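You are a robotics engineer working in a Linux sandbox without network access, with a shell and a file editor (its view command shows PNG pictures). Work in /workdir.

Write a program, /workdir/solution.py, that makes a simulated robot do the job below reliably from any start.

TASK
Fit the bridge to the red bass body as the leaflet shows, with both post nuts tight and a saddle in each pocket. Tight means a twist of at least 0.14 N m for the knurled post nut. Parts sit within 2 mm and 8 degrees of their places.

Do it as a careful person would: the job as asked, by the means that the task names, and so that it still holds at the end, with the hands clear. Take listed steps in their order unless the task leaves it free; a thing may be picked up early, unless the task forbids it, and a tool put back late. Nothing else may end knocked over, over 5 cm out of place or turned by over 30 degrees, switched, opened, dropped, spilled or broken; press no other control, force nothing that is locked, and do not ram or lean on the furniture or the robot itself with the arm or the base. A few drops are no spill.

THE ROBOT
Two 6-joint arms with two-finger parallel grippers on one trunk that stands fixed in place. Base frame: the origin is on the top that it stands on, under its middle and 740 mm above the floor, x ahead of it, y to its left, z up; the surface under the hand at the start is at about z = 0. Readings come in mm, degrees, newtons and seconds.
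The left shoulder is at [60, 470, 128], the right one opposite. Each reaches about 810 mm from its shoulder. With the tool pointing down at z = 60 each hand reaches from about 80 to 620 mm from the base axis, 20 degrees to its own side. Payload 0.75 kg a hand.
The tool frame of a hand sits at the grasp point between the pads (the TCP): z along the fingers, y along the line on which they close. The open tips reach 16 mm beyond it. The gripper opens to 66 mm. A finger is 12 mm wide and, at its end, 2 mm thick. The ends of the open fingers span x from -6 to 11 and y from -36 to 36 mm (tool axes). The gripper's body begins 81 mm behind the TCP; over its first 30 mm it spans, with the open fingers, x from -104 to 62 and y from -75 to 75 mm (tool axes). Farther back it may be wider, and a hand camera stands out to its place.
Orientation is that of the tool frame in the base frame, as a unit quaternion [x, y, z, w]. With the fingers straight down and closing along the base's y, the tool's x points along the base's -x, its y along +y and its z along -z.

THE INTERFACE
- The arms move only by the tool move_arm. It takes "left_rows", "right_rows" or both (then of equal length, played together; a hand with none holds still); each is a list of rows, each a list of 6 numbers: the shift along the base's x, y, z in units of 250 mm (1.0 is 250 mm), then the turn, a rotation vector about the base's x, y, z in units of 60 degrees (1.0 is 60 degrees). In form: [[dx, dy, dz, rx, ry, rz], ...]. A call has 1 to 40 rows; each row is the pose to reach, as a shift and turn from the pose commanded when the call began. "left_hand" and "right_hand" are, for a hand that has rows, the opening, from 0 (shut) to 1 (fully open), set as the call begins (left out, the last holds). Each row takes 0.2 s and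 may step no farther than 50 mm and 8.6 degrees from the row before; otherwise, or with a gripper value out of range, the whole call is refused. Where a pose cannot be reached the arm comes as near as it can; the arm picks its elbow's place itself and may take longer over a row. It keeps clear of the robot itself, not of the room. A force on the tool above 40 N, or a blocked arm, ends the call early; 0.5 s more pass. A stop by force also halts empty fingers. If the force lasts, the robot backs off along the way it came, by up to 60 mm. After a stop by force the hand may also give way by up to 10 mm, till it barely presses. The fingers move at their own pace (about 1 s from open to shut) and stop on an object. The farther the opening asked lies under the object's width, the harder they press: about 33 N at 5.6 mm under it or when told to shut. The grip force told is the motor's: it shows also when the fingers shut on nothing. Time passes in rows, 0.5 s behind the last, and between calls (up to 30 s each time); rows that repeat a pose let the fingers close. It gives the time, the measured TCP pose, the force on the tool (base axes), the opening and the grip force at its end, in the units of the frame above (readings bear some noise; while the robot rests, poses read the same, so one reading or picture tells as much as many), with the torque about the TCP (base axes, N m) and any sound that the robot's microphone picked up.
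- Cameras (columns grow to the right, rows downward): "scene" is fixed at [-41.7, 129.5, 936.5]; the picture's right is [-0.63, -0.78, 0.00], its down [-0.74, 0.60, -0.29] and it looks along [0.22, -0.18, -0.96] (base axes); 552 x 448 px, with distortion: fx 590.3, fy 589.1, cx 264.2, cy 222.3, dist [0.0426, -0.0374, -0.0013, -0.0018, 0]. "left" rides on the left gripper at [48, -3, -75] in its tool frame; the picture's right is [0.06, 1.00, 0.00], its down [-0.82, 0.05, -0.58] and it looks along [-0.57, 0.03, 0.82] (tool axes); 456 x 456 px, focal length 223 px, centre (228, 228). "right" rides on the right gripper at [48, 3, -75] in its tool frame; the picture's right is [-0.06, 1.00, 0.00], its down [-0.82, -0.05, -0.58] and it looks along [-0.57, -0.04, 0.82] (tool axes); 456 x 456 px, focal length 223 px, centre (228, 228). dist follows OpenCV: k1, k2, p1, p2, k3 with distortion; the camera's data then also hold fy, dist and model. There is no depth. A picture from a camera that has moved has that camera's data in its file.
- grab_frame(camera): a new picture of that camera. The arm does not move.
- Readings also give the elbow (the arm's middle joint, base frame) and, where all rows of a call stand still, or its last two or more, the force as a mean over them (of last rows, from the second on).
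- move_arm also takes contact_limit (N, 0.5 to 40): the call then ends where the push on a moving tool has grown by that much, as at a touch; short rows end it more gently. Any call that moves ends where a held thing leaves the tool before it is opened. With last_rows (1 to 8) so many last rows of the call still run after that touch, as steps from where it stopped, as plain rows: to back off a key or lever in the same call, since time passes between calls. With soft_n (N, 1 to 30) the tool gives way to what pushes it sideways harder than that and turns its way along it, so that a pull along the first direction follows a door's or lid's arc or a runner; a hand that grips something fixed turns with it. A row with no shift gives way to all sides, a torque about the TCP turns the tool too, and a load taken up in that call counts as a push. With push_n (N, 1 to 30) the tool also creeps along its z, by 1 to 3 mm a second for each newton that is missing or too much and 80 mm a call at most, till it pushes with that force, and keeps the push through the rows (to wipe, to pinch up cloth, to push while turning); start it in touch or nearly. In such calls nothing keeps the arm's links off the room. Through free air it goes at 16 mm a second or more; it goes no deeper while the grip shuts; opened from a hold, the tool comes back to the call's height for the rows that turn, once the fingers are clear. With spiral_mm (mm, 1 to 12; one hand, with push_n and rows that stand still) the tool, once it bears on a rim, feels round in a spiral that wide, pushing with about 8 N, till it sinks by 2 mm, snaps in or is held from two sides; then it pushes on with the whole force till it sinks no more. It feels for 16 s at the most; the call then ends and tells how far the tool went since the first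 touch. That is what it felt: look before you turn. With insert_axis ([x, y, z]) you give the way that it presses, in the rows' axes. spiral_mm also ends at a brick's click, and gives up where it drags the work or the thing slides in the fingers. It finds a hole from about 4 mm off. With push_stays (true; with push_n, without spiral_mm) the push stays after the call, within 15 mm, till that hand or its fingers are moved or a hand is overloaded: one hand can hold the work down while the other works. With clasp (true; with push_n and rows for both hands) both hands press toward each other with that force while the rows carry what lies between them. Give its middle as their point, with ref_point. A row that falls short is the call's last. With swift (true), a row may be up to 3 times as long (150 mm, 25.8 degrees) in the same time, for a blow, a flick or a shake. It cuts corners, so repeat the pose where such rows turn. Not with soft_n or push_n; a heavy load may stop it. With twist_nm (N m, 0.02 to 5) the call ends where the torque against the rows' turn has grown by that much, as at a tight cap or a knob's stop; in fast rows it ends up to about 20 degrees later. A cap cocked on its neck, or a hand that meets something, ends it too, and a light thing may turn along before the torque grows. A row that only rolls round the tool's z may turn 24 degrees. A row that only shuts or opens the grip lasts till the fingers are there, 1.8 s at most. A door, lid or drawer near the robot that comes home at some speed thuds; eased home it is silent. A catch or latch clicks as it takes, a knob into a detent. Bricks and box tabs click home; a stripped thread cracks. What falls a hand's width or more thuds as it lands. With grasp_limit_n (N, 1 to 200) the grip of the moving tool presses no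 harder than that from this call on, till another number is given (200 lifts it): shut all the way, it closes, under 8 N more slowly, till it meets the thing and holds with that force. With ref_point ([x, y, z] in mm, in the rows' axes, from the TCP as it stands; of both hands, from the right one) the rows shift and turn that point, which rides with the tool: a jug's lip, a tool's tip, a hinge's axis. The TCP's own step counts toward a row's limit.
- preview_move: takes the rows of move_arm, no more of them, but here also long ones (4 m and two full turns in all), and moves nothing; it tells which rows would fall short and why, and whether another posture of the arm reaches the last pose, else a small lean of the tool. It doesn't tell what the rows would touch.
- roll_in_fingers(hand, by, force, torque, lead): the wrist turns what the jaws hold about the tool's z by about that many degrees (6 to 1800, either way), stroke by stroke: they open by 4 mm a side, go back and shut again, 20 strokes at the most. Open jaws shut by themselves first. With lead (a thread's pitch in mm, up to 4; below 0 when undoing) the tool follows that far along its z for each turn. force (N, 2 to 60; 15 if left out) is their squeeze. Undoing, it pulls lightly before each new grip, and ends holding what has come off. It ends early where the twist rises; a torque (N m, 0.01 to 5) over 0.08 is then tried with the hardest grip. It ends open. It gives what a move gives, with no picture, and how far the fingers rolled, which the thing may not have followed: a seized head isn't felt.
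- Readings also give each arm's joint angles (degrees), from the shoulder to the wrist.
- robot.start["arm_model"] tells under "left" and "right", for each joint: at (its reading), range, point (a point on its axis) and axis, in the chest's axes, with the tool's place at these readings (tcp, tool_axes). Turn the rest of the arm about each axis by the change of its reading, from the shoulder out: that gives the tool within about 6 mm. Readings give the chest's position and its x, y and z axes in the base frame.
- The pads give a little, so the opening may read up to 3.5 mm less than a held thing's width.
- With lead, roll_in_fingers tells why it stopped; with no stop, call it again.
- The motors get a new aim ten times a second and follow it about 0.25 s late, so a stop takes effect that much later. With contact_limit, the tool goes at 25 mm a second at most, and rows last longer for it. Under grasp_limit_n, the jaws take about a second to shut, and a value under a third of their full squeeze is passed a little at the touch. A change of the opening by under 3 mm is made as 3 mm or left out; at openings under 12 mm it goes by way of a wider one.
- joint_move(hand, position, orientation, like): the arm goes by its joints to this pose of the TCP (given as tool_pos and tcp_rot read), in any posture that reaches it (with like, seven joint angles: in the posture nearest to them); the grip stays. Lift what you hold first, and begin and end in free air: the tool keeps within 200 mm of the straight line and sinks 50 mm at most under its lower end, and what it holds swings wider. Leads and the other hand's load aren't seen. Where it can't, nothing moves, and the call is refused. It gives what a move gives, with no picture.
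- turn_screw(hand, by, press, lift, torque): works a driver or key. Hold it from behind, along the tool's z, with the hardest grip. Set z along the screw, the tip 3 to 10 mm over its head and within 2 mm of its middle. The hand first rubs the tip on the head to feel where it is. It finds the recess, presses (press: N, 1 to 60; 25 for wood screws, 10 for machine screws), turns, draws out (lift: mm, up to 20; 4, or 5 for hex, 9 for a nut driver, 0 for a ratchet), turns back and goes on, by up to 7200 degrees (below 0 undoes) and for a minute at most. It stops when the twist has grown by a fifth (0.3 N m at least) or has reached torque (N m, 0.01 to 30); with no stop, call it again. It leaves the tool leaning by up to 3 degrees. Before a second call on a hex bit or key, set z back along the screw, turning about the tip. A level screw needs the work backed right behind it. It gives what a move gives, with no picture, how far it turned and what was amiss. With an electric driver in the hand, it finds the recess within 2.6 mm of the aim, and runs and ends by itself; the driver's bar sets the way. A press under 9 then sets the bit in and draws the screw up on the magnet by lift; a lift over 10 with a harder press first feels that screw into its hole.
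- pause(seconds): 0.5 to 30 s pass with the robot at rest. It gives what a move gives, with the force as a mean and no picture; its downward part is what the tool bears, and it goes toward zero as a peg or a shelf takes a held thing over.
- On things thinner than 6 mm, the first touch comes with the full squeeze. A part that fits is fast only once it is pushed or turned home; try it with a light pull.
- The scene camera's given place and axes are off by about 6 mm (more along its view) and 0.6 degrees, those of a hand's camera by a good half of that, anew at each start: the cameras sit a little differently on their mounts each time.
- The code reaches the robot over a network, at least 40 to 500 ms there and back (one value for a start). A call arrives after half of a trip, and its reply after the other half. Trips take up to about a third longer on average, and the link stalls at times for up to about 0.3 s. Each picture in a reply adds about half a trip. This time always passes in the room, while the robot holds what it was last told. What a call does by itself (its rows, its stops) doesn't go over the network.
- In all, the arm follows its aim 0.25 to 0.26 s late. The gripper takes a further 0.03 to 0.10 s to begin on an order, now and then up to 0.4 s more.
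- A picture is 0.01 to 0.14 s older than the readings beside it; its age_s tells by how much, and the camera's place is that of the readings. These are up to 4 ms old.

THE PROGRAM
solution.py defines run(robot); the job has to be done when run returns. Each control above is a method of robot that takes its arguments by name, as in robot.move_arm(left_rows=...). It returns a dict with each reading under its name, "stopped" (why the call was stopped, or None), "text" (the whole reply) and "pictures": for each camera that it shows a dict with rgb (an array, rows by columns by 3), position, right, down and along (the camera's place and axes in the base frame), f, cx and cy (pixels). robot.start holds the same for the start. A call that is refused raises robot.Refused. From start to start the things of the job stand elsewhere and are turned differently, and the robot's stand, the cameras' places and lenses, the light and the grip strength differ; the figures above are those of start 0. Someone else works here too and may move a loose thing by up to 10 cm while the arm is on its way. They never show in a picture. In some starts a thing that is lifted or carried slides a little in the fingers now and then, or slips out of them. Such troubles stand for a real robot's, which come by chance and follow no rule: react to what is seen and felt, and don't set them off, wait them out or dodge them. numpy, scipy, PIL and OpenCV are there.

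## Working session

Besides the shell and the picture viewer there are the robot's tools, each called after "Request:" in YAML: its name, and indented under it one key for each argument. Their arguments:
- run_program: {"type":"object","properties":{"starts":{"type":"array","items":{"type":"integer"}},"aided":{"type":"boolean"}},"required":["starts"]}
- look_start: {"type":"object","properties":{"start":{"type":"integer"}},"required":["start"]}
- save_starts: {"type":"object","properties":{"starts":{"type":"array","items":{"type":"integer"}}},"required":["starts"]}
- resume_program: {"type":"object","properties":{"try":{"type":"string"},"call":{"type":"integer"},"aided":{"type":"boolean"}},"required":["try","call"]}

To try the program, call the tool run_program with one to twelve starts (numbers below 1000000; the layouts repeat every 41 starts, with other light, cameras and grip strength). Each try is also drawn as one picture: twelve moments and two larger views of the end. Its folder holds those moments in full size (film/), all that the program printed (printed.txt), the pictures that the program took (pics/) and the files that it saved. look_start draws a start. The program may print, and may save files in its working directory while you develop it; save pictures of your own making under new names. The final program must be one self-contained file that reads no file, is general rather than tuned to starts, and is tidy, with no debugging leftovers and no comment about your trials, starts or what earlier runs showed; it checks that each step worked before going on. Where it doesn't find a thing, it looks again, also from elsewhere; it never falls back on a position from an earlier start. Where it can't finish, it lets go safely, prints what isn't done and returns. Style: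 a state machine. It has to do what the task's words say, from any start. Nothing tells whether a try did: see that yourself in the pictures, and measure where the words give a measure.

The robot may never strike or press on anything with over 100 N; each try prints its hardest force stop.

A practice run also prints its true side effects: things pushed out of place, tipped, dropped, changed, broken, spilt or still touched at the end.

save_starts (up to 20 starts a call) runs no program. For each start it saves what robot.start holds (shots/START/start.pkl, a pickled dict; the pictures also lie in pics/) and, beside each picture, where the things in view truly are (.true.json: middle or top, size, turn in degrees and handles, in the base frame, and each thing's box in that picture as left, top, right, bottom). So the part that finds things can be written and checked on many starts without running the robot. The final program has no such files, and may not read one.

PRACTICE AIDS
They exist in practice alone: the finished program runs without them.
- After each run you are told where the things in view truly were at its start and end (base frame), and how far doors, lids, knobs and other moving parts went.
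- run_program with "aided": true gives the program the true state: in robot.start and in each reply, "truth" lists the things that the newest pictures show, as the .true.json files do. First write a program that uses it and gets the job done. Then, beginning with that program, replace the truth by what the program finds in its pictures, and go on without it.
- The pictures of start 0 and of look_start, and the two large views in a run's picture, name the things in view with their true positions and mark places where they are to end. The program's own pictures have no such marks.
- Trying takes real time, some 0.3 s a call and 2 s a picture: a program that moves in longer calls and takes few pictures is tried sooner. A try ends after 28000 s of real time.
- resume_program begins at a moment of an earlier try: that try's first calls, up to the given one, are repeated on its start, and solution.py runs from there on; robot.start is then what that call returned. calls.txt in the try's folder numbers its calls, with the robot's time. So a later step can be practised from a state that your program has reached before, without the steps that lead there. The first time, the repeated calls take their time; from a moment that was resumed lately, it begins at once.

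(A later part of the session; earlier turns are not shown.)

```bash
cd /workdir && cat src/2_vision.py
```

```text
# ------------------------------------------------------------------ pictures

class View:
    """A hand camera's picture, white-balanced by the table, with the fingers masked out."""

    def __init__(self, picture, arm):
        self.arm, self.joints, self.opening = arm, arm.joints, arm.opening
        self.focal = picture['f']
        self.centre = np.array([picture['cx'], picture['cy']]) - 0.5
        self.rgb = picture['rgb']  #dbg
        image = cv2.GaussianBlur(picture['rgb'].astype(np.float32), (0, 0), 0.7)
        tint = self.tints(image)
        green = (tint.max(axis=2) < -0.06) & (tint.mean(axis=2) < -0.13) & (image[..., 1] > 40)
        if green.mean() > 0.08:
            red, blue = np.exp(np.array(TABLE_TINT) - np.median(tint[green], axis=0))
            arm.balance = np.array([red, 1, blue], np.float32)
        self.image = image * arm.balance
        self.refresh()

    @staticmethod
    def tints(image):
        """Log ratios of red and of blue to green."""
        return np.log((image[..., ::2] + 4) / (image[..., 1:2] + 4))

    def refresh(self):
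        """Takes over the arm's newest calibration."""
        self.tool = self.arm.true_pose(self.joints)
        self.pose = self.tool @ self.arm.mount
        hidden = np.zeros(self.image.shape[:2], np.uint8)
        for side in (1, -1):
            back, tip, front, heel, far = self.project(placed(self.tool, finger_corners(side, self.opening)))
            outline = [back + 6 * (far - back), back, tip, front, front + 6 * (heel - front)]
            cv2.fillPoly(hidden, [np.round(outline).astype(np.int32)], 1)
        self.hidden = cv2.dilate(hidden, np.ones((5, 5), np.uint8)) > 0

    def cover(self, points):
        """Masks out a convex solid with these corners."""
        outline = cv2.convexHull(np.round(self.project(points)).astype(np.int32))
        covered = cv2.fillConvexPoly(np.zeros(self.hidden.shape, np.uint8), outline, 1)
        self.hidden |= cv2.dilate(covered, np.ones((5, 5), np.uint8)) > 0

    def project(self, points):
        local = placed(inverse(self.pose), points)
        return local[..., :2] / np.maximum(local[..., 2:], 1e-3) * self.focal + self.centre

    def on_level(self, pixels, height):
        flat = (np.asarray(pixels, float) - self.centre) / self.focal
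        rays = np.concatenate([flat, np.ones_like(flat[..., :1])], axis=-1) @ self.pose[:3, :3].T
        return self.pose[:3, 3] + rays * (height - self.pose[2, 3]) / np.minimum(rays[..., 2:], -1e-3)

    def sample(self, pixels, image=None):
        pixels = pixels.astype(np.float32)
        return cv2.remap(self.image if image is None else image, pixels[..., 0], pixels[..., 1],
                         cv2.INTER_CUBIC, borderMode=cv2.BORDER_REPLICATE)

    def lookup(self, mask, pixels, border=3):
        """The mask at these pixels; False beyond the picture."""
        size = np.array(mask.shape[::-1])
        index = np.round(np.clip(pixels, -1, size)).astype(int)
        inside = ((index >= border) & (index < size - border)).all(axis=-1)
        index = np.clip(index, 0, size - 1)
        return inside & mask[index[..., 1], index[..., 0]]

    def shows(self, pixels):
        return self.lookup(~self.hidden, pixels)

    def colours(self):
        """Masks of the table, of brass, of the red body and of what is black, grey or white."""
        red, blue = np.moveaxis(self.tints(cv2.GaussianBlur(self.image, (0, 0), 0.6)), 2, 0)
        table = (red + blue < -0.24) & (red < -0.05) & (blue > -0.5)
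        brass = (blue < -0.5) & (red < 0.6)
        grey = ~table & (np.abs(red) < 0.3) & (np.abs(blue) < 0.33)
        return Colours(*(mask & ~self.hidden for mask in (table, brass, red > 0.6, grey)))


Colours = namedtuple('Colours', 'table brass red grey')
TABLE_TINT = (-0.2, -0.22)

# ------------------------------------------------------------------ edge models
# An edge point is a row: place, tangent, outward direction, and the colour weights whose sum
# falls on the way out (all zero: any change of colour).

ANY = np.zeros(3)
LIGHT = np.array([0.3, 0.55, 0.15])


def segment(a, b, outward, colour, step=1.5, margin=0.1):
    a, b = np.asarray(a, float), np.asarray(b, float)
    count = max(1, int(round(norm(b - a) / step)))
    share = margin + (1 - 2 * margin) * (np.arange(count) + 0.5) / count
    rest = np.r_[(b - a) / norm(b - a), outward, colour]
    return np.c_[a + share[:, None] * (b - a), np.tile(rest, (count, 1))]


def circle(centre, radius, colour, count=16):
    angle = (np.arange(count) + 0.5) * 2 * np.pi / count
    out = np.c_[np.cos(angle), np.sin(angle), np.zeros(count)]
    return np.c_[np.asarray(centre) + radius * out, np.cross([0, 0, 1], out), out, np.tile(colour, (count, 1))]


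def facing(edges, eye):
    return edges[((eye - edges[:, :3]) * edges[:, 6:9]).sum(axis=1) > 0]


def finger_corners(side, opening):
    """Corners of a finger's outline in the tool frame: three at the tip, two farther back."""
    corners = np.array([[8.54, 1.72, TIP], [8.3, 0, TIP], [-1.4, 0, TIP], [-17.9, 4.64, -30], [15.8, 17.4, -20]])
    corners[:, 1] = side * (corners[:, 1] + opening / 2)
    return corners


def finger_edges(opening):
    edges = []
    for side in (1, -1):
        back, tip, front, heel, far = finger_corners(side, opening)
        edges += [segment(tip, front, [0, -side, 0], -LIGHT, 1.2, 0.15),
                  segment(front, heel, [0, -side, 0], -LIGHT, 2), segment(back, far, [1, 0, 0], -LIGHT, 1.7)]
    return np.vstack(edges)


TIP = 15.9                                  # the fingers' ends along the tool's z
STRINGS = (np.arange(4) - 1.5) * 19
# The body's frame: on the table under the middle between the posts, x from post to post,
# y away from the neck.
FERRULES = np.array([[x, 41.7, 40.9] for x in STRINGS])
POLES = np.array([[x, y, 48.4] for y in (-75.4, -160.4) for x in STRINGS])
POSTS = (50, -50)
BODY_TOP, WHEEL_TOP, POST_TOP = 40., 47., 65.
BAR_TOP, POCKET_DEPTH = 10., 4.
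POCKETS = np.c_[STRINGS, -STRINGS * 2 / 19]
NUT_RADIUS, NUT_TOP = 8.8, 9.
SADDLE_END = 7.1
SADDLE_PROFILE = np.array([[6.15, 0], [6.15, 12.6], [1.05, 15.15], [-1.05, 15.15], [-6.15, 12.6], [-6.15, 0]])

BODY_EDGES = np.vstack([circle(c, 2.05, -LIGHT, 12) for c in FERRULES] + [circle(c, 3.95, LIGHT) for c in POLES])


def bar_outline(height=BAR_TOP):
    edges = []
    for side in (1, -1):
        edges += [segment([-54, 14 * side, height], [54, 14 * side, height], [0, side, 0], LIGHT, 2.5, 0),
                  segment([63 * side, -5, height], [63 * side, 5, height], [side, 0, 0], LIGHT, 2, 0)]
        for across in (1, -1):
            arc = circle([54 * side, 5 * across, height], 9, LIGHT, 20)
            edges.append(arc[(arc[:, 6] * side > 0) & (arc[:, 7] * across > 0)])
    return np.vstack(edges)


def pocket_rim(x, y):
    middle, half = np.array([x, y, BAR_TOP]), np.array([7.4, 6.4, 0])
    return np.vstack([segment(middle + half * (out - along), middle + half * (out + along), out, -LIGHT, 2.2, 0.12)
                      for out in np.array([[1, 0, 0], [-1, 0, 0], [0, 1, 0], [0, -1, 0]])
                      for along in [np.cross([0, 0, 1], out)]])


BAR_EDGES = np.vstack([bar_outline()] + [circle([x, 0, BAR_TOP], 3.2, -LIGHT, 14) for x in POSTS]
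                      + [pocket_rim(*pocket) for pocket in POCKETS])


def nut_edges(eye):
    side = np.cross([0, 0, 1], eye) / (norm(eye[:2]) + 1e-9)
    edges = [segment(NUT_RADIUS * out, NUT_RADIUS * out + [0, 0, NUT_TOP], out, ANY, 2) for out in (side, -side)]
    for z, seen in ((0, eye[2] < -15), (NUT_TOP, eye[2] > NUT_TOP + 15)):
        rim = circle([0, 0, z], NUT_RADIUS, ANY, 36)
        edges += [rim, circle([0, 0, z], 3.35, ANY, 14)] if seen else [facing(rim, eye)]
    return np.vstack(edges)


def saddle_edges(eye):
    """The edges of the saddle, a prism with a ridge along its x, that the eye can see."""
    edges, following = [], np.roll(SADDLE_PROFILE, -1, axis=0)
    seen = ((eye[1:] - SADDLE_PROFILE) * (following - SADDLE_PROFILE)[:, ::-1] * [1, -1]).sum(axis=1) > 0
    for i, (a, b) in enumerate(zip(SADDLE_PROFILE, following)):
        edges += [segment([end, *a], [end, *b], [end, 0, 0], ANY, 1, 0.12) for end in (SADDLE_END, -SADDLE_END)
                  if seen[i] or eye[0] / end > 1]
        if seen[i] != seen[i - 1] or (i not in (2, 3) and seen[i]):
            edges.append(segment([SADDLE_END, *a], [-SADDLE_END, *a], [0, 0, 1], ANY, 1.2, 0.08))
    return np.vstack(edges)


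EDGES = {'body': lambda eye: BODY_EDGES, 'bar': lambda eye: BAR_EDGES, 'nut': nut_edges, 'saddle': saddle_edges}
CORNERS = {'bar': np.array([[x, y, z] for x in (63, -63) for y in (14, -14) for z in (0, BAR_TOP)]),
           'nut': np.vstack([circle([0, 0, z], NUT_RADIUS, ANY)[:, :3] for z in (0, NUT_TOP)]),
           'saddle': np.array([[x, y, z] for x in (SADDLE_END, -SADDLE_END) for y, z in SADDLE_PROFILE])}
MIDDLE = {'bar': shift(z=5), 'nut': shift(z=4.5), 'saddle': shift(z=7)}
# the ways in which a part can lie on a flat surface, upright first, with the turns about z that differ
RESTS = {'bar': [(turn(), [0])], 'nut': [(turn(), [0]), (turn(x=90), range(0, 180, 20))],
         'saddle': [(turn(), range(0, 180, 20))] + [(rest, range(0, 360, 20))
                                                    for rest in (turn(x=90), turn(y=90), turn(x=153.4))]}


def middle_of(kind, X):
    return (X @ MIDDLE[kind])[:3, 3]


def resting(kind, attitude, x=0., y=0., level=0.):
    """The pose of a part with this attitude that has its middle over (x, y) and its lowest corner on the level."""
    X = attitude @ inverse(MIDDLE[kind])
    return shift(x, y, level - placed(X, CORNERS[kind])[:, 2].min()) @ X


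# ------------------------------------------------------------------ fitting a model to a picture

Fit = namedtuple('Fit', 'pose covariance matched share')


def edge_normals(view, X, edges):
    """The edge points of a model at the pose X, their pixels, and their outward normals in the picture."""
    points = placed(X, edges[:, :3])
    pixels = view.project(points)
    along = view.project(points + 0.2 * edges[:, 3:6] @ X[:3, :3].T) - pixels
    outward = view.project(points + 0.02 * edges[:, 6:9] @ X[:3, :3].T) - pixels
    normal = np.c_[along[:, 1], -along[:, 0]] / (norm(along)[:, None] + 1e-9)
    return points, pixels, normal * np.where((normal * outward).sum(axis=1) < 0, -1, 1)[:, None]


def find_edges(view, X, edges, reach):
    """For each edge point: where its edge lies in the picture, the normal, the strength, and if it shows."""
    _, pixels, normal = edge_normals(view, X, edges)
    steps = np.arange(-reach - 1, reach + 1.01, 0.5)
    profile = view.sample(pixels[:, None] + steps[:, None] * normal[:, None])
    fall, colour = profile[:, :-2] - profile[:, 2:], edges[:, None, 9:]
    fall = np.where(colour.any(axis=2), (fall * colour).sum(axis=2), norm(fall) / 1.7)
    before, here, after, steps = fall[:, :-2], fall[:, 1:-1], fall[:, 2:], steps[2:-2]
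    peaks = np.where((here >= before) & (here > after), here, 0)
    best = np.arange(len(edges)), np.argmax(peaks * np.exp(-0.5 * (steps / reach) ** 2), axis=1)
    bend = np.minimum(before[best] - 2 * here[best] + after[best], -1e-6)
    offset = steps[best[1]] + np.clip(0.25 * (before[best] - after[best]) / bend, -0.5, 0.5)
    found = pixels + offset[:, None] * normal
    shown = view.shows(pixels)
    return found, normal, peaks[best] * (shown & view.shows(found)), shown


def pixel_slopes(view, X, points, normal):
    """How far points move along their normals in the picture for a twist of the pose X."""
    local = placed(inverse(view.pose), points)
    depth = np.maximum(local[:, 2:], 1)
    slope = np.c_[normal, -(normal * local[:, :2]).sum(axis=1, keepdims=True) / depth] * view.focal / depth
    slope = slope @ view.pose[:3, :3].T
    return np.c_[slope, np.radians(np.cross(points - X[:3, 3], slope))]


def fit_edges(view, model, expected, spread, start=None, reaches=(4, 3, 2, 1.5, 1.5), frame=np.eye(4)):
    """Robustly fits a model's edges.  `spread` is the doubt in the expected pose, along and about the frame's axes."""
    axes = np.kron(np.eye(2), frame[:3, :3])
    X, prior = expected if start is None else start, axes / np.square(spread) @ axes.T
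    for reach in reaches:
        edges = model(placed(inverse(X), view.pose[:3, 3]))
        found, normal, strength, shown = find_edges(view, X, edges, reach)
        trust = np.clip((strength - 2) / 6, 0, 1)
        for stage in (1, 2, 3):
            points = placed(X, edges[:, :3])
            miss = ((found - view.project(points)) * normal).sum(axis=1)
            slopes = pixel_slopes(view, X, points, normal)
            weight = 4 * trust / (1 + (miss / max(0.45, 0.45 * reach / stage)) ** 2) ** 2
            normal_matrix = slopes.T @ (slopes * weight[:, None]) + prior
            X = moved(X, np.linalg.solve(normal_matrix, slopes.T @ (weight * miss) - prior @ between(X, expected)))
    good = (trust > 0.2) & (np.abs(miss) < 0.7)
    fit = Fit(X, np.linalg.inv(normal_matrix), int(good.sum()), good.sum() / max(shown.sum(), 1))
    DBG.fit(view, fit, points, good, shown)  #dbg
    return fit


def quality(fit):
    return fit.matched * fit.share


def slide_edges(view, model, X, reach=7):
    """Slides a model about in the picture.  Returns how well it meets edges at best, and its pose there."""
    edges = model(placed(inverse(X), view.pose[:3, 3]))
    points, pixels, normal = edge_normals(view, X, edges)
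    shifts = np.mgrid[-reach:reach + 1, -reach:reach + 1].reshape(2, -1).T
    pixels = pixels + shifts[:, None]
    fall = norm(view.sample(pixels - normal / 2) - view.sample(pixels + normal / 2))
    scores, middle = (fall / (fall + 14)).mean(axis=1), points.mean(axis=0)
    return scores.max(), shift(*view.on_level(view.project(middle) + shifts[scores.argmax()], middle[2]) - middle) @ X


def search_edges(view, kind, guesses, spread):
    """The best fit of a part near any of these rough poses."""
    slid = sorted((slide_edges(view, EDGES[kind], X) for X in guesses), key=lambda entry: -entry[0])
    return max((fit_edges(view, EDGES[kind], X, spread, reaches=(2.5, 2, 1.5, 1.5)) for _, X in slid[:4]), key=quality)


def groove_contrast(view, X):
    """How much more the colour changes across the middle of a saddle's roof, at the string's groove, than beside it."""
    x = np.arange(-5.5, 5.6, 0.5)
    lines = [np.c_[x, np.tile([y, 15.6 - abs(y) / 2], (len(x), 1))] for y in (-2.5, -1.5, -0.5, 0.5, 1.5, 2.5)]
    change = norm(np.diff(view.sample(view.project(placed(X, lines))), axis=1)).mean(axis=0)
    off_middle = np.abs(x[1:] + x[:-1]) / 2
    return change[off_middle < 1.5].mean() / (change[off_middle > 3].max() + 1)


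# ------------------------------------------------------------------ finding things in a picture

def ring_kernel(radius):
    middle = int(radius + 1)
    kernel = np.zeros((2 * middle + 1, 2 * middle + 1), np.uint8)
    angle = np.arange(12) * np.pi / 6
    kernel[tuple(np.round(middle + radius * np.array([np.sin(angle), np.cos(angle)])).astype(int))] = 1
    return kernel


def find_marks(view):
    """Pixels of light spots on dark (the pickups' poles) and of dark spots in light rings (the ferrules)."""
    green, brightest = np.log(np.maximum(view.image[..., 1], 0) + 12), view.image.max(axis=2)
    poles = ferrules = np.zeros_like(green)
    for radius in (3, 4.2, 6, 8.5, 12, 17):
        around = np.log(cv2.dilate(brightest, ring_kernel(radius)) + 12)
        poles = np.maximum(poles, cv2.GaussianBlur(green, (0, 0), radius / 5) - around)
        around = cv2.erode(green, ring_kernel(0.55 * radius))
        ferrules = np.maximum(ferrules, around - cv2.GaussianBlur(green, (0, 0), radius / 10))
    return [cv2.connectedComponentsWithStats(((score > least) & ~view.hidden).astype(np.uint8))[3][1:]
            for score, least in ((poles, 0.35), (ferrules, 0.2))]


def rows_of_marks(view, pixels, height):
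    """Poses of rows of marks that are spaced like the strings (one inner mark may be missing)."""
    spots = view.on_level(pixels, height)[:, :2]
    for i, j in zip(*np.nonzero(np.abs(norm(spots[:, None] - spots) - 57) < 11)):
        inner = spots[i] + np.array([[1 / 3], [2 / 3]]) * (spots[j] - spots[i])
        if norm(spots[:, None] - inner).min() < 1.5:
            along = spots[j] - spots[i]
            yield lying(*(spots[i] + spots[j]) / 2, np.degrees(np.arctan2(along[1], along[0])))


def find_body(view, spread, expected):
    """The body's pose from its poles and ferrules, wherever it lies in the picture; or None.

    The poles alone don't tell which way round it lies, so they only serve near the expected pose.
    """
    poles, ferrules = find_marks(view)
    on_red = cv2.blur(view.colours().red.astype(np.float32), (101, 101)) > 0.05
    poles, ferrules = poles[view.lookup(on_red, poles)], ferrules[view.lookup(on_red, ferrules)]
    if len(poles) < 3:
        return None
    marks, found = np.vstack([POLES, FERRULES]), np.vstack([poles, ferrules])
    unlike = 1e3 * ((np.arange(len(marks)) < len(POLES))[:, None] != (np.arange(len(found)) < len(poles)))
    prior, best, best_score = np.diag(1 / np.square(spread, dtype=float)), None, 6.5
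    for guess in [row @ shift(y=-y) for row in rows_of_marks(view, poles, POLES[0, 2]) for y in POLES[::4, 1]]:
        X = guess
        for tolerance in (2, 14, 8, 4, 2):
            points = placed(X, marks)
            pixels = view.project(points)
            gaps = norm(pixels[:, None] - found) + unlike
            near = gaps.min(axis=1) < 1 + tolerance * view.focal / norm(points - view.pose[:3, 3])
            miss = (found[gaps.argmin(axis=1)] - pixels)[near].T.ravel()
            slopes = np.vstack([pixel_slopes(view, X, points[near], np.tile(n, (near.sum(), 1))) for n in np.eye(2)])
            X = moved(X, np.linalg.solve(slopes.T @ slopes + prior, slopes.T @ miss - prior @ between(X, guess)))
        twist = between(X, guess)
        score = near.sum() - 0.1 * twist @ prior @ twist
        familiar = expected is not None and norm((X - expected)[:2, 3]) < 60 and X[:3, 0] @ expected[:3, 0] > 0.9
        if score > best_score and near[:4].any() and (near[8:].sum() > 1 or familiar):
            best, best_score = X, score
    return best


def find_parts(view):
    """Kind and rough pose of the loose parts on the table, and the mask of the table with these parts."""
    colours, parts = view.colours(), []
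    clear = colours.table.copy()
    for mask, kinds in ((colours.brass, ('saddle',)), (colours.grey, ('nut', 'bar'))):
        mask = cv2.morphologyEx(mask.astype(np.uint8), cv2.MORPH_OPEN if len(kinds) > 1 else cv2.MORPH_CLOSE,
                                np.ones((3, 3), np.uint8))
        for contour in cv2.findContours(mask, cv2.RETR_EXTERNAL, cv2.CHAIN_APPROX_NONE)[0]:
            if len(contour) < 10:
                continue
            blob = cv2.drawContours(np.zeros_like(mask), [contour], 0, 1, -1)
            rim = cv2.dilate(blob, np.ones((9, 9), np.uint8)) > cv2.dilate(blob, np.ones((5, 5), np.uint8))
            middle = view.on_level(np.argwhere(blob).mean(axis=0)[::-1], 7)
            ray = middle - view.pose[:3, 3]
            steep = -ray[2] / norm(ray)
            apart = colours.table[rim].mean() > (0.45 if steep > 0.85 or len(contour) > 150 else 0.7)
            if steep < 0.5 or norm(ray) > 560 or not apart or not view.shows(contour[:, 0]).all():
                continue
            outline = view.on_level(contour[:, 0], 7)[:, :2].astype(np.float32)
            size = np.sqrt(cv2.contourArea(outline) * steep) + norm(ray) / view.focal
            centre, sides, angle = cv2.minAreaRect(outline)
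            long, short = max(sides), min(sides)
            darker = np.median(view.image[blob > 0, 1]) < 0.9 * np.median(view.image[rim, 1])
            if 'saddle' in kinds and 10 < size < 21 and long * steep < 30:
                parts.append(('saddle', lying(*middle[:2], 0)))
            elif 'nut' in kinds and 11.5 < size < 21 and long * steep < 26 and darker:
                parts.append(('nut', lying(*middle[:2], 0)))
            elif 'bar' in kinds and 108 < long < 146 and 20 < short < 44 and not darker:
                rough = lying(*centre, angle + 90 * (sides[1] > sides[0]))
                fit = fit_edges(view, EDGES['bar'], rough, [8, 8, 4, 1, 1, 5], reaches=(5, 4, 3, 2, 1.5))
                if fit.share < 0.55:
                    continue
                parts.append(('bar', lying(*view.on_level(view.project(placed(fit.pose, [0, 0, 7])), 7)[:2],
                                           yaw_of(fit.pose))))
            else:
                continue
            clear |= cv2.dilate(blob, np.ones((7, 7), np.uint8)) > 0
    return parts, clear


def likely_spots(view, kind, spots):
    """Rough poses, among these spots, at which a patch has the part's colour and shape on any background."""
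    colours, bright = view.colours(), view.image.max(axis=2)
    dark = bright < 0.6 * cv2.blur(bright, (61, 61))
    mask = {'bar': colours.grey & ~dark, 'nut': dark & ~colours.red & ~view.hidden, 'saddle': colours.brass}[kind]
    if kind == 'bar':
        inner, outer = (np.array([[x, y, 0] for x in range(-56, 57, 16) for y in (-half, half)]) for half in (10, 22))
        outer, yaws = np.r_[outer, [[x, y, 0] for x in (-72, 72) for y in (-8, 0, 8)]], range(0, 180, 5)
    else:
        inner, outer, yaws = circle([0, 0, 0], 5, ANY, 8)[:, :3], circle([0, 0, 0], 15, ANY, 12)[:, :3], [0]

    def covered(points, yaw):
        return view.lookup(mask, view.project(spots[:, None] + placed(turn(z=yaw), points))).mean(axis=1)

    scores = np.array([covered(inner, yaw) - covered(outer, yaw) for yaw in yaws])
    for _ in range(6):
        yaw, spot = np.unravel_index(scores.argmax(), scores.shape)
        if scores[yaw, spot] < 0.4:
            return
        yield shift(*spots[spot]) @ turn(z=yaws[yaw])
        scores[:, norm(spots - spots[spot]) < 9] = 0


def fit_fallen(view, kind, spot, levels):
    """Fits a part whose middle shows at this spot, whichever way up it lies on whichever of these levels."""
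    pixel, fits = view.project(spot[:3, 3]), []
    for level in levels:
        x, y, _ = view.on_level(pixel, level + MIDDLE[kind][2, 3] + 1)
        for tipped, (rest, yaws) in enumerate(RESTS[kind]):
            starts = [resting(kind, turn(z=yaw_of(spot) + yaw) @ rest, x, y, level) for yaw in yaws]
            fit = best_fit(view, EDGES[kind], starts, [4, 4, 1.5, 0.5, 0.5, 15])
            fits.append((fit.share - 0.06 * bool(tipped), fit))
            if not tipped and level > 0:
                starts = [shift(*view.on_level(pixel, level + rise)) @ turn(z=yaw_of(fit.pose) + yaw) @ turn(y=dip)
                          @ inverse(MIDDLE[kind]) for rise in (7, 13) for dip in (0, 10, -10) for yaw in (0, 3, -3)]
                fit = max((fit_edges(view, EDGES[kind], X, [4, 4, 4, 10, 10, 10], reaches=(6, 4, 3, 2, 1.5, 1.5))
                           for X in starts), key=quality)
                fits.append((fit.share - 0.1, fit))
    DBG.note('fallen', kind, [(round(float(f.share), 2), f.matched) for _, f in fits])  #dbg
    return max(fits, key=lambda entry: entry[0] * (entry[1].matched >= 25))[1]
```

```bash
cd /workdir && cat src/3_arm.py src/4_world.py
```

```text
# ------------------------------------------------------------------ the arms

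ROW_UNITS = np.array([250] * 3 + [60] * 3)
FULL_OPENING = 66.
STICTION = np.array([0.2, 0.8, 0.4, 0.4, 0.45, 0.4])       # how far each joint's aim may be off before it moves
WRIST_STIFFNESS = 0.125                                    # N m for each degree
FINGERTIPS = shift(z=TIP)


class Arm:
    """One arm with its hand camera.

    `joints` are the angles as read, `aim` those at which it would rest without friction.  `errors`
    holds the joints' offsets, the shoulder's shift and a twist of the camera about the fingertips.
    """

    def __init__(self, robot, side):
        self.robot, self.side = robot, side
        model, picture = robot.start['arm_model'][side], robot.start['pictures'][side]
        used = [i for i, (low, high) in enumerate(model['range']) if high > low]
        chest = np.array(robot.start['chest position'])
        self.home, self.limits = np.array(model['at'])[used], np.array(model['range'])[used]
        self.pivots, self.axes = np.array(model['point'])[used] + chest, np.array(model['axis'])[used]
        self.axes /= norm(self.axes)[:, None]
        self.home_pose = pose(chest + model['tcp'], nearest_rotation(model['tool_axes']))
        self.shoulder = self.pivots[1]
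        self.span = norm(np.diff(self.pivots[[1, 2, 4]], axis=0)).sum()
        self.wrist = placed(inverse(self.home_pose), self.pivots[4])
        self.clockwise = np.sign(self.axes[5] @ self.home_pose[:3, 2])
        self.errors, self.balance = np.zeros(15), np.ones(3, np.float32)
        self.joints = self.home
        self.take(robot.start)
        self.aim, self.trim = self.joints, np.zeros(6)
        self.commanded = self.command(self.aim)
        camera = pose(picture['position'], nearest_rotation([picture[key] for key in ('right', 'down', 'along')]))
        self.first_mount = inverse(self.chain(self.joints)[0]) @ camera

    # kinematics

    def chain(self, q):
        """The tool's pose and each joint's axis and pivot at the angles q."""
        R, t, axes, pivots = np.eye(3), np.zeros(3), [], []
        for axis, pivot, angle in zip(self.axes, self.pivots, q - self.home):
            axes.append(R @ axis)
            pivots.append(R @ pivot + t)
            R = R @ rotation(axis * angle)
            t = pivots[-1] - R @ pivot
        return pose(t, R) @ self.home_pose, np.array(axes), np.array(pivots)

    @staticmethod
    def twists(axes, pivots, point):
        """The twist at a point for one degree about each axis, as columns."""
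        return np.vstack([np.radians(np.cross(axes, point - pivots)).T, axes.T])

    def converge(self, T, q):
        for _ in range(40):
            reached, axes, pivots = self.chain(q)
            miss = between(T, reached)
            if np.abs(miss).max() < 1e-3:
                break
            J = self.twists(axes, pivots, reached[:3, 3])
            step = np.linalg.solve(J.T @ J + 1e-4 * np.eye(6), J.T @ miss)
            q = q + step * min(1, 15 / np.abs(step[:5]).max())
        return q, np.abs(miss).max() < 0.01

    def true_pose(self, q):
        return shift(*self.errors[6:9]) @ self.chain(q + self.errors[:6])[0]

    @property
    def tool(self):
        return self.true_pose(self.joints)

    @property
    def mount(self):
        return moved(FINGERTIPS, self.errors[9:]) @ inverse(FINGERTIPS) @ self.first_mount

    def stretch(self, T):
        """How far short of a straight arm the tool's pose T is."""
        return self.span - norm(placed(T, self.wrist) - self.errors[6:9] - self.shoulder)

    def in_reach(self, T):
        """T, leant about the fingertips as far as it takes to reach it."""
        axis = np.cross(T[:3, 3] - self.shoulder, [0, 0, 1])
        for lean in np.arange(0, 12, 0.25):
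            leant = moved(T @ FINGERTIPS, np.r_[0, 0, 0, lean * axis / norm(axis)]) @ inverse(FINGERTIPS)
            if self.stretch(leant) > 9:
                break
        return leant

    def solve(self, T, near=None):
        """The joint angles that truly put the tool at T, or None."""
        if not 4 < self.stretch(T) < 400:
            return None
        seed = (self.home if near is None else near).copy()
        if near is None:
            was, now = (p[:2] - self.shoulder[:2] for p in (self.pivots[4], placed(T, self.wrist)))
            seed[0] += self.axes[0, 2] * np.degrees(np.arctan2(was[0] * now[1] - was[1] * now[0], was @ now))
        q, reached = self.converge(shift(*-self.errors[6:9]) @ T, seed + self.errors[:6])
        q = q - self.errors[:6]
        if near is None:
            q = wrapped(q)
        within = (q > self.limits[:, 0] + 2).all() and (q < self.limits[:, 1] - 2).all()
        return q if reached and within and abs(q[3]) < 75 and q[4] > 15 else None

    def sag(self, q):
        """How far the joints give under the arm's weight."""
        T, axes, pivots = self.chain(q)
        elbow, wrist, tool = (np.cross(axes, point - pivots)[:, 2] / -1000 for point in (pivots[2], pivots[4], T[:3, 3]))
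        return np.array([0, 2.5 * elbow[1] - 0.8 * wrist[1] + 2.1 * tool[1], 3 * wrist[2] - 1.5 * tool[2],
                         3.5 * tool[3], 3.5 * tool[4], 0])

    def command(self, q):
        """The pose to command so that the arm rests at the angles q."""
        return self.chain(q - self.sag(q) + self.trim)[0]

    # talking to the robot

    def take(self, reply):
        self.reply = reply
        axes = Rotation.from_quat(reply[self.side + '_tcp_rot']).as_matrix()
        seed = np.delete(reply[self.side + '_joint angles'], 2)
        self.joints = self.converge(pose(reply[self.side + '_tool_pos'], axes), seed)[0]
        self.opening = reply[self.side + '_width']
        return reply

    def look(self):
        picture = self.robot.grab_frame(camera=self.side)['pictures'][self.side]
        DBG.look(self)  #dbg
        return View(picture, self)

    def play(self, aims, opening=None, **options):
        """Moves through these aims.  Returns why the robot stopped early, or None."""
        if opening is not None:
            options[self.side + '_hand'] = opening / FULL_OPENING
        for first in range(0, len(aims), 40):
            batch = aims[first:first + 40]
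            rows = [(between(self.command(q), self.commanded) / ROW_UNITS).tolist() for q in batch]
            reply = self.take(self.robot.move_arm(**{self.side + '_rows': rows}, **options))
            if reply['stopped']:
                self.aim, self.trim, self.commanded = self.joints, self.sag(self.joints), self.chain(self.joints)[0]
                return reply['stopped']
            self.aim, self.commanded = batch[-1], self.command(batch[-1])
        return None

    def follow(self, aims, **options):
        stopped = self.play(aims, **options)
        if stopped:
            raise Setback(f'the {self.side} arm: {stopped}')

    # motions

    def sweep(self, start, goal, pace=1.):
        """Aims on the straight way in joint space."""
        fine = start + np.linspace(0, 1, 9)[:, None] * (goal - start)
        poses = [self.chain(q)[0] for q in fine]
        steps = np.array([between(A, B) for A, B in zip(poses[1:], poses)])
        count = int(np.ceil(8 * max(norm(steps[:, :3]).max() / 30, norm(steps[:, 3:]).max() / 7, 1e-3) / pace))
        return list(start + np.linspace(0, 1, count + 1)[1:, None] * (goal - start))

    def line(self, T, step=6.):
        """Aims on the straight way of the tool to T."""
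        start, q, aims = self.true_pose(self.aim), self.aim, []
        way = between(T, start)
        count = int(np.ceil(max(norm(way[:3]) / step, norm(way[3:]) / 4, 1e-3)))
        for share in np.linspace(0, 1, count + 1)[1:]:
            q = self.solve(moved(start, share * way), q)
            if q is None:
                raise Setback('a pose is out of reach')
            aims.append(q)
        return aims

    def settle(self, aims, rows=26, lead=True, trust=1., **options):
        """Follows the aims and ends with a fading shake, so that friction leaves no joint behind."""
        swing = norm((self.chain(aims[-1] + STICTION)[0] - self.chain(aims[-1] - STICTION)[0])[:3, 3])
        size = np.r_[np.full(len(aims), 1.2 if lead else 0), np.linspace(min(1.8, 48 / swing), 0, rows)]
        aims = list(aims) + [aims[-1]] * rows
        self.follow([q + STICTION * s * (-1) ** i for i, (q, s) in enumerate(zip(aims, size))], **options)
        DBG.landing(self)  #dbg
        learnt = trust * (self.joints - self.aim)
        self.aim, self.trim = self.aim + learnt, self.trim - learnt

    def glide(self, T, **options):
        self.settle(self.line(T), **options)

    def land(self, T, tolerance, tries=5):
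        """Glides to T until the readings put the tool there."""
        for attempt in range(tries):
            self.glide(T, trust=0.5)
            DBG.note('  land', between(self.tool, T))  #dbg
            if (np.abs(between(self.tool, T)) < tolerance * (1 + 0.2 * attempt)).all():
                break

    @property
    def rolled(self):
        return self.clockwise * self.aim[5]

    @property
    def twist(self):
        """The clockwise twist that the last joint exerts, from how far it trails its aim."""
        return WRIST_STIFFNESS * (self.rolled - self.clockwise * self.joints[5])

    def roll(self, angle, step=20., **options):
        """Turns the last joint to this angle, counted clockwise."""
        goal = np.r_[self.aim[:5], self.clockwise * angle]
        count = int(np.ceil(abs(angle - self.rolled) / step + 1e-6))
        return self.play(list(np.linspace(self.aim, goal, count + 1)[1:]) + [goal] * 2, **options)

    def set_fingers(self, opening, **options):
        self.play([self.aim] * 5, opening, **options)


# ------------------------------------------------------------------ what is known of the table

class Thing:
    """The body or a loose part.  `tried` are the tool's poses in which taking it came to nothing."""

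    def __init__(self, kind, X):
        self.kind, self.pose, self.tried, self.fallen = kind, X, [], False

    @property
    def middle(self):
        return middle_of(self.kind, self.pose)


Sighting = namedtuple('Sighting', 'arm joints thing local root')
ARM_DOUBT = np.array([2, 1, 1, 5, 2, 4] + [2, 2, 2] + [0.15, 0.15, 0.4, 0.25, 0.25, 0.25])
SIGHTING_DOUBT = np.array([0.3, 0.3, 0.3, 0.12, 0.12, 0.12])
PLANAR = [0, 1, 5]                          # the parts of a twist that leave a thing flat on the table


class Calibration:
    """Finds both arms' errors, and the things' poses, that explain all sightings best."""

    def __init__(self, arms):
        self.arms, self.sightings = arms, []

    def add(self, view, thing, X, root):
        self.sightings.append(Sighting(view.arm, view.joints, thing, inverse(view.pose) @ X, root))

    def add_pose(self, view, thing, fit):
        far = max(1, norm(fit.pose[:3, 3] - view.pose[:3, 3]) / 200)
        covariance = fit.covariance + np.diag((far * SIGHTING_DOUBT) ** 2)
        self.add(view, thing, fit.pose, np.linalg.inv(np.linalg.cholesky(covariance)))

    def add_bearing(self, view, thing, X, doubt):
        across = np.linalg.svd((placed(X, [0, 0, 7]) - view.pose[:3, 3])[None])[2][1:]
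        self.add(view, thing, X, np.c_[across / doubt, np.zeros((2, 3))])

    def solve(self):
        things = list(dict.fromkeys(sighting.thing for sighting in self.sightings))
        for rounds_left in range(4, -1, -1):
            stiffness = np.r_[np.tile(ARM_DOUBT ** -2, 2), np.full(3 * len(things), 1e-4)]
            matrix = np.diag(stiffness)
            pull = -stiffness * np.r_[self.arms[0].errors, self.arms[1].errors, np.zeros(3 * len(things))]
            for sighting in self.sightings:
                miss, slopes = self.linearise(sighting)
                index = np.r_[15 * self.arms.index(sighting.arm) + np.arange(15),
                              30 + 3 * things.index(sighting.thing) + np.arange(3)]
                weight = 1 / (1 + miss @ miss / (16 * 6 ** rounds_left))
                matrix[np.ix_(index, index)] += weight * slopes.T @ slopes
                pull[index] -= weight * slopes.T @ miss
            step = np.linalg.solve(matrix, pull)
            for arm, change in zip(self.arms, step[:30].reshape(2, 15)):
                arm.errors = arm.errors + change
            for thing, (x, y, yaw) in zip(things, step[30:].reshape(-1, 3)):
                thing.pose = moved(thing.pose, np.array([x, y, 0, 0, 0, yaw]))

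    @staticmethod
    def linearise(sighting):
        arm = sighting.arm
        tool, axes, pivots = arm.chain(sighting.joints + arm.errors[:6])
        seen = tool @ arm.mount @ sighting.local
        slopes = np.c_[arm.twists(axes, pivots, seen[:3, 3]), np.eye(6)[:, :3],
                       np.vstack([tool[:3, :3], np.zeros((3, 3))]),
                       arm.twists(tool[:3, :3].T, (tool @ FINGERTIPS)[:3, 3], seen[:3, 3]), -np.eye(6)[:, PLANAR]]
        miss = between(shift(*arm.errors[6:9]) @ seen, sighting.thing.pose)
        return sighting.root @ miss, sighting.root @ slopes


def hand_hull(opening):
    """Spheres (x, y, z, radius in the tool frame) that stand for the fingers, the gripper and the wrist."""
    back = np.array([0, 10, 22, 36, 50, 65, 80.])
    fingers = [[x, side * (opening / 2 + y), TIP - b, 0] for b in back for side in (1, -1)
               for x in (-1.4 - 0.36 * b, 3.5, 8.5 + 0.2 * b) for y in (0.1 * b, 1.7 + 0.44 * b)]
    gripper = [[x, y, z, 0] for x in np.linspace(-104, 62, 6) for y in np.linspace(-75, 75, 5) for z in (-81, -111)]
    return np.array(fingers + gripper + [[55, 0, -85, 25], [0, 0, -150, 50], [0, 0, -200, 50]])


def part_hull(kind):
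    if kind == 'bar':
        return np.array([[x, y, 4, 7] for x in np.linspace(-56, 56, 11) for y in (-7, 7)])
    return np.array([[0, 0, 7, 10.]])


class Terrain:
    """Distances to all that stands on the table, from where the pictures show bare table."""

    CELL = 4.
    CORNER = np.array([-100., -480., 0.])
    CELLS = np.stack(np.mgrid[:200, :240, :1], axis=-1)[:, :, 0] * CELL + CORNER

    def __init__(self):
        self.bare, self.built = np.zeros(self.CELLS.shape[:2], bool), False
        self.height = self.distance = None

    def add(self, view, clear):
        near = norm(self.CELLS - view.pose[:3, 3]) < 2.1 * view.pose[2, 3]
        self.bare |= view.lookup(clear, view.project(self.CELLS)) & near

    def build(self, body, slots):
        cells = self.CELLS
        taken = ndimage.maximum_filter(ndimage.minimum_filter(~self.bare, 3), 3)
        x, y, _ = np.moveaxis(placed(inverse(body), cells), 2, 0)
        on_body = (np.abs(x) < 156) & (y > -355) & (y < 94)
        tall = ~ndimage.binary_opening(self.bare, np.ones((3, 3))) & ~on_body
        tall = ndimage.maximum_filter(ndimage.minimum_filter(tall, 27), 27)
        tall |= np.maximum.accumulate(tall & (cells[..., 0] > body[0, 3] + 120), axis=0)
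        run = np.cumsum(tall, axis=0)
        run -= np.maximum.accumulate(np.where(tall, 0, run), axis=0)
        height = self.height = np.where(taken, np.where(on_body, BODY_TOP, 28.), 0)
        height[tall] = np.minimum(265, 10 + 2.05 * self.CELL * run[tall])       # a leaflet leans back
        height[norm(cells) < 50] = 40
        height[norm(cells) < 28] = 400                                          # the robot's own mast
        blocks = [(0, row, 47, 20, POLES[0, 2]) for row in POLES[::4, 1]]
        blocks += [block for post in POSTS for block in ((post, 0, 9, 9, WHEEL_TOP), (post, 0, 4, 4, POST_TOP))]
        blocks += [(*slot.pose[:2, 3], *CORNERS[slot.kind].max(axis=0) + [0, 0, slot.pose[2, 3]])
                   for slot in slots if slot.filled]
        for middle_x, middle_y, half_x, half_y, top in blocks:
            inside = (np.abs(x - middle_x) < half_x) & (np.abs(y - middle_y) < half_y)
            height[inside] = np.maximum(height[inside], top)
        solid = np.arange(72) * self.CELL + 1 < height[..., None]
        distance = ndimage.distance_transform_edt(~solid) - ndimage.distance_transform_edt(solid)
        self.distance, self.built = (self.CELL * (distance - 0.5 * np.sign(distance))).astype(np.float32), True

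    def around(self, point, radius):
        """The points of the surface within this distance of a point, seen from above."""
        near = norm((self.CELLS - point)[..., :2]) < radius
        return np.c_[self.CELLS[near][:, :2], self.height[near]]

    def clearance(self, spheres, parts=()):
        """The least gap between these spheres and the terrain or the parts."""
        index = (spheres[:, :3] - self.CORNER) / self.CELL
        gap = (ndimage.map_coordinates(self.distance, index.T, order=1, mode='nearest') - spheres[:, 3]).min()
        low = spheres[spheres[:, 2] < 100]
        for part in parts if len(low) else ():
            other = carried(part.pose, part_hull(part.kind))
            gap = min(gap, (norm(low[:, None, :3] - other[:, :3]) - low[:, 3:] - other[:, 3]).min())
        return gap


def carried(T, spheres):
    return np.c_[placed(T, spheres[:, :3]), spheres[:, 3]]


def crowding(gap, wanted=9.):
    """The cost of coming this near to something."""
    return max(0, wanted - gap) + 5 * max(0, 2 - gap)
```

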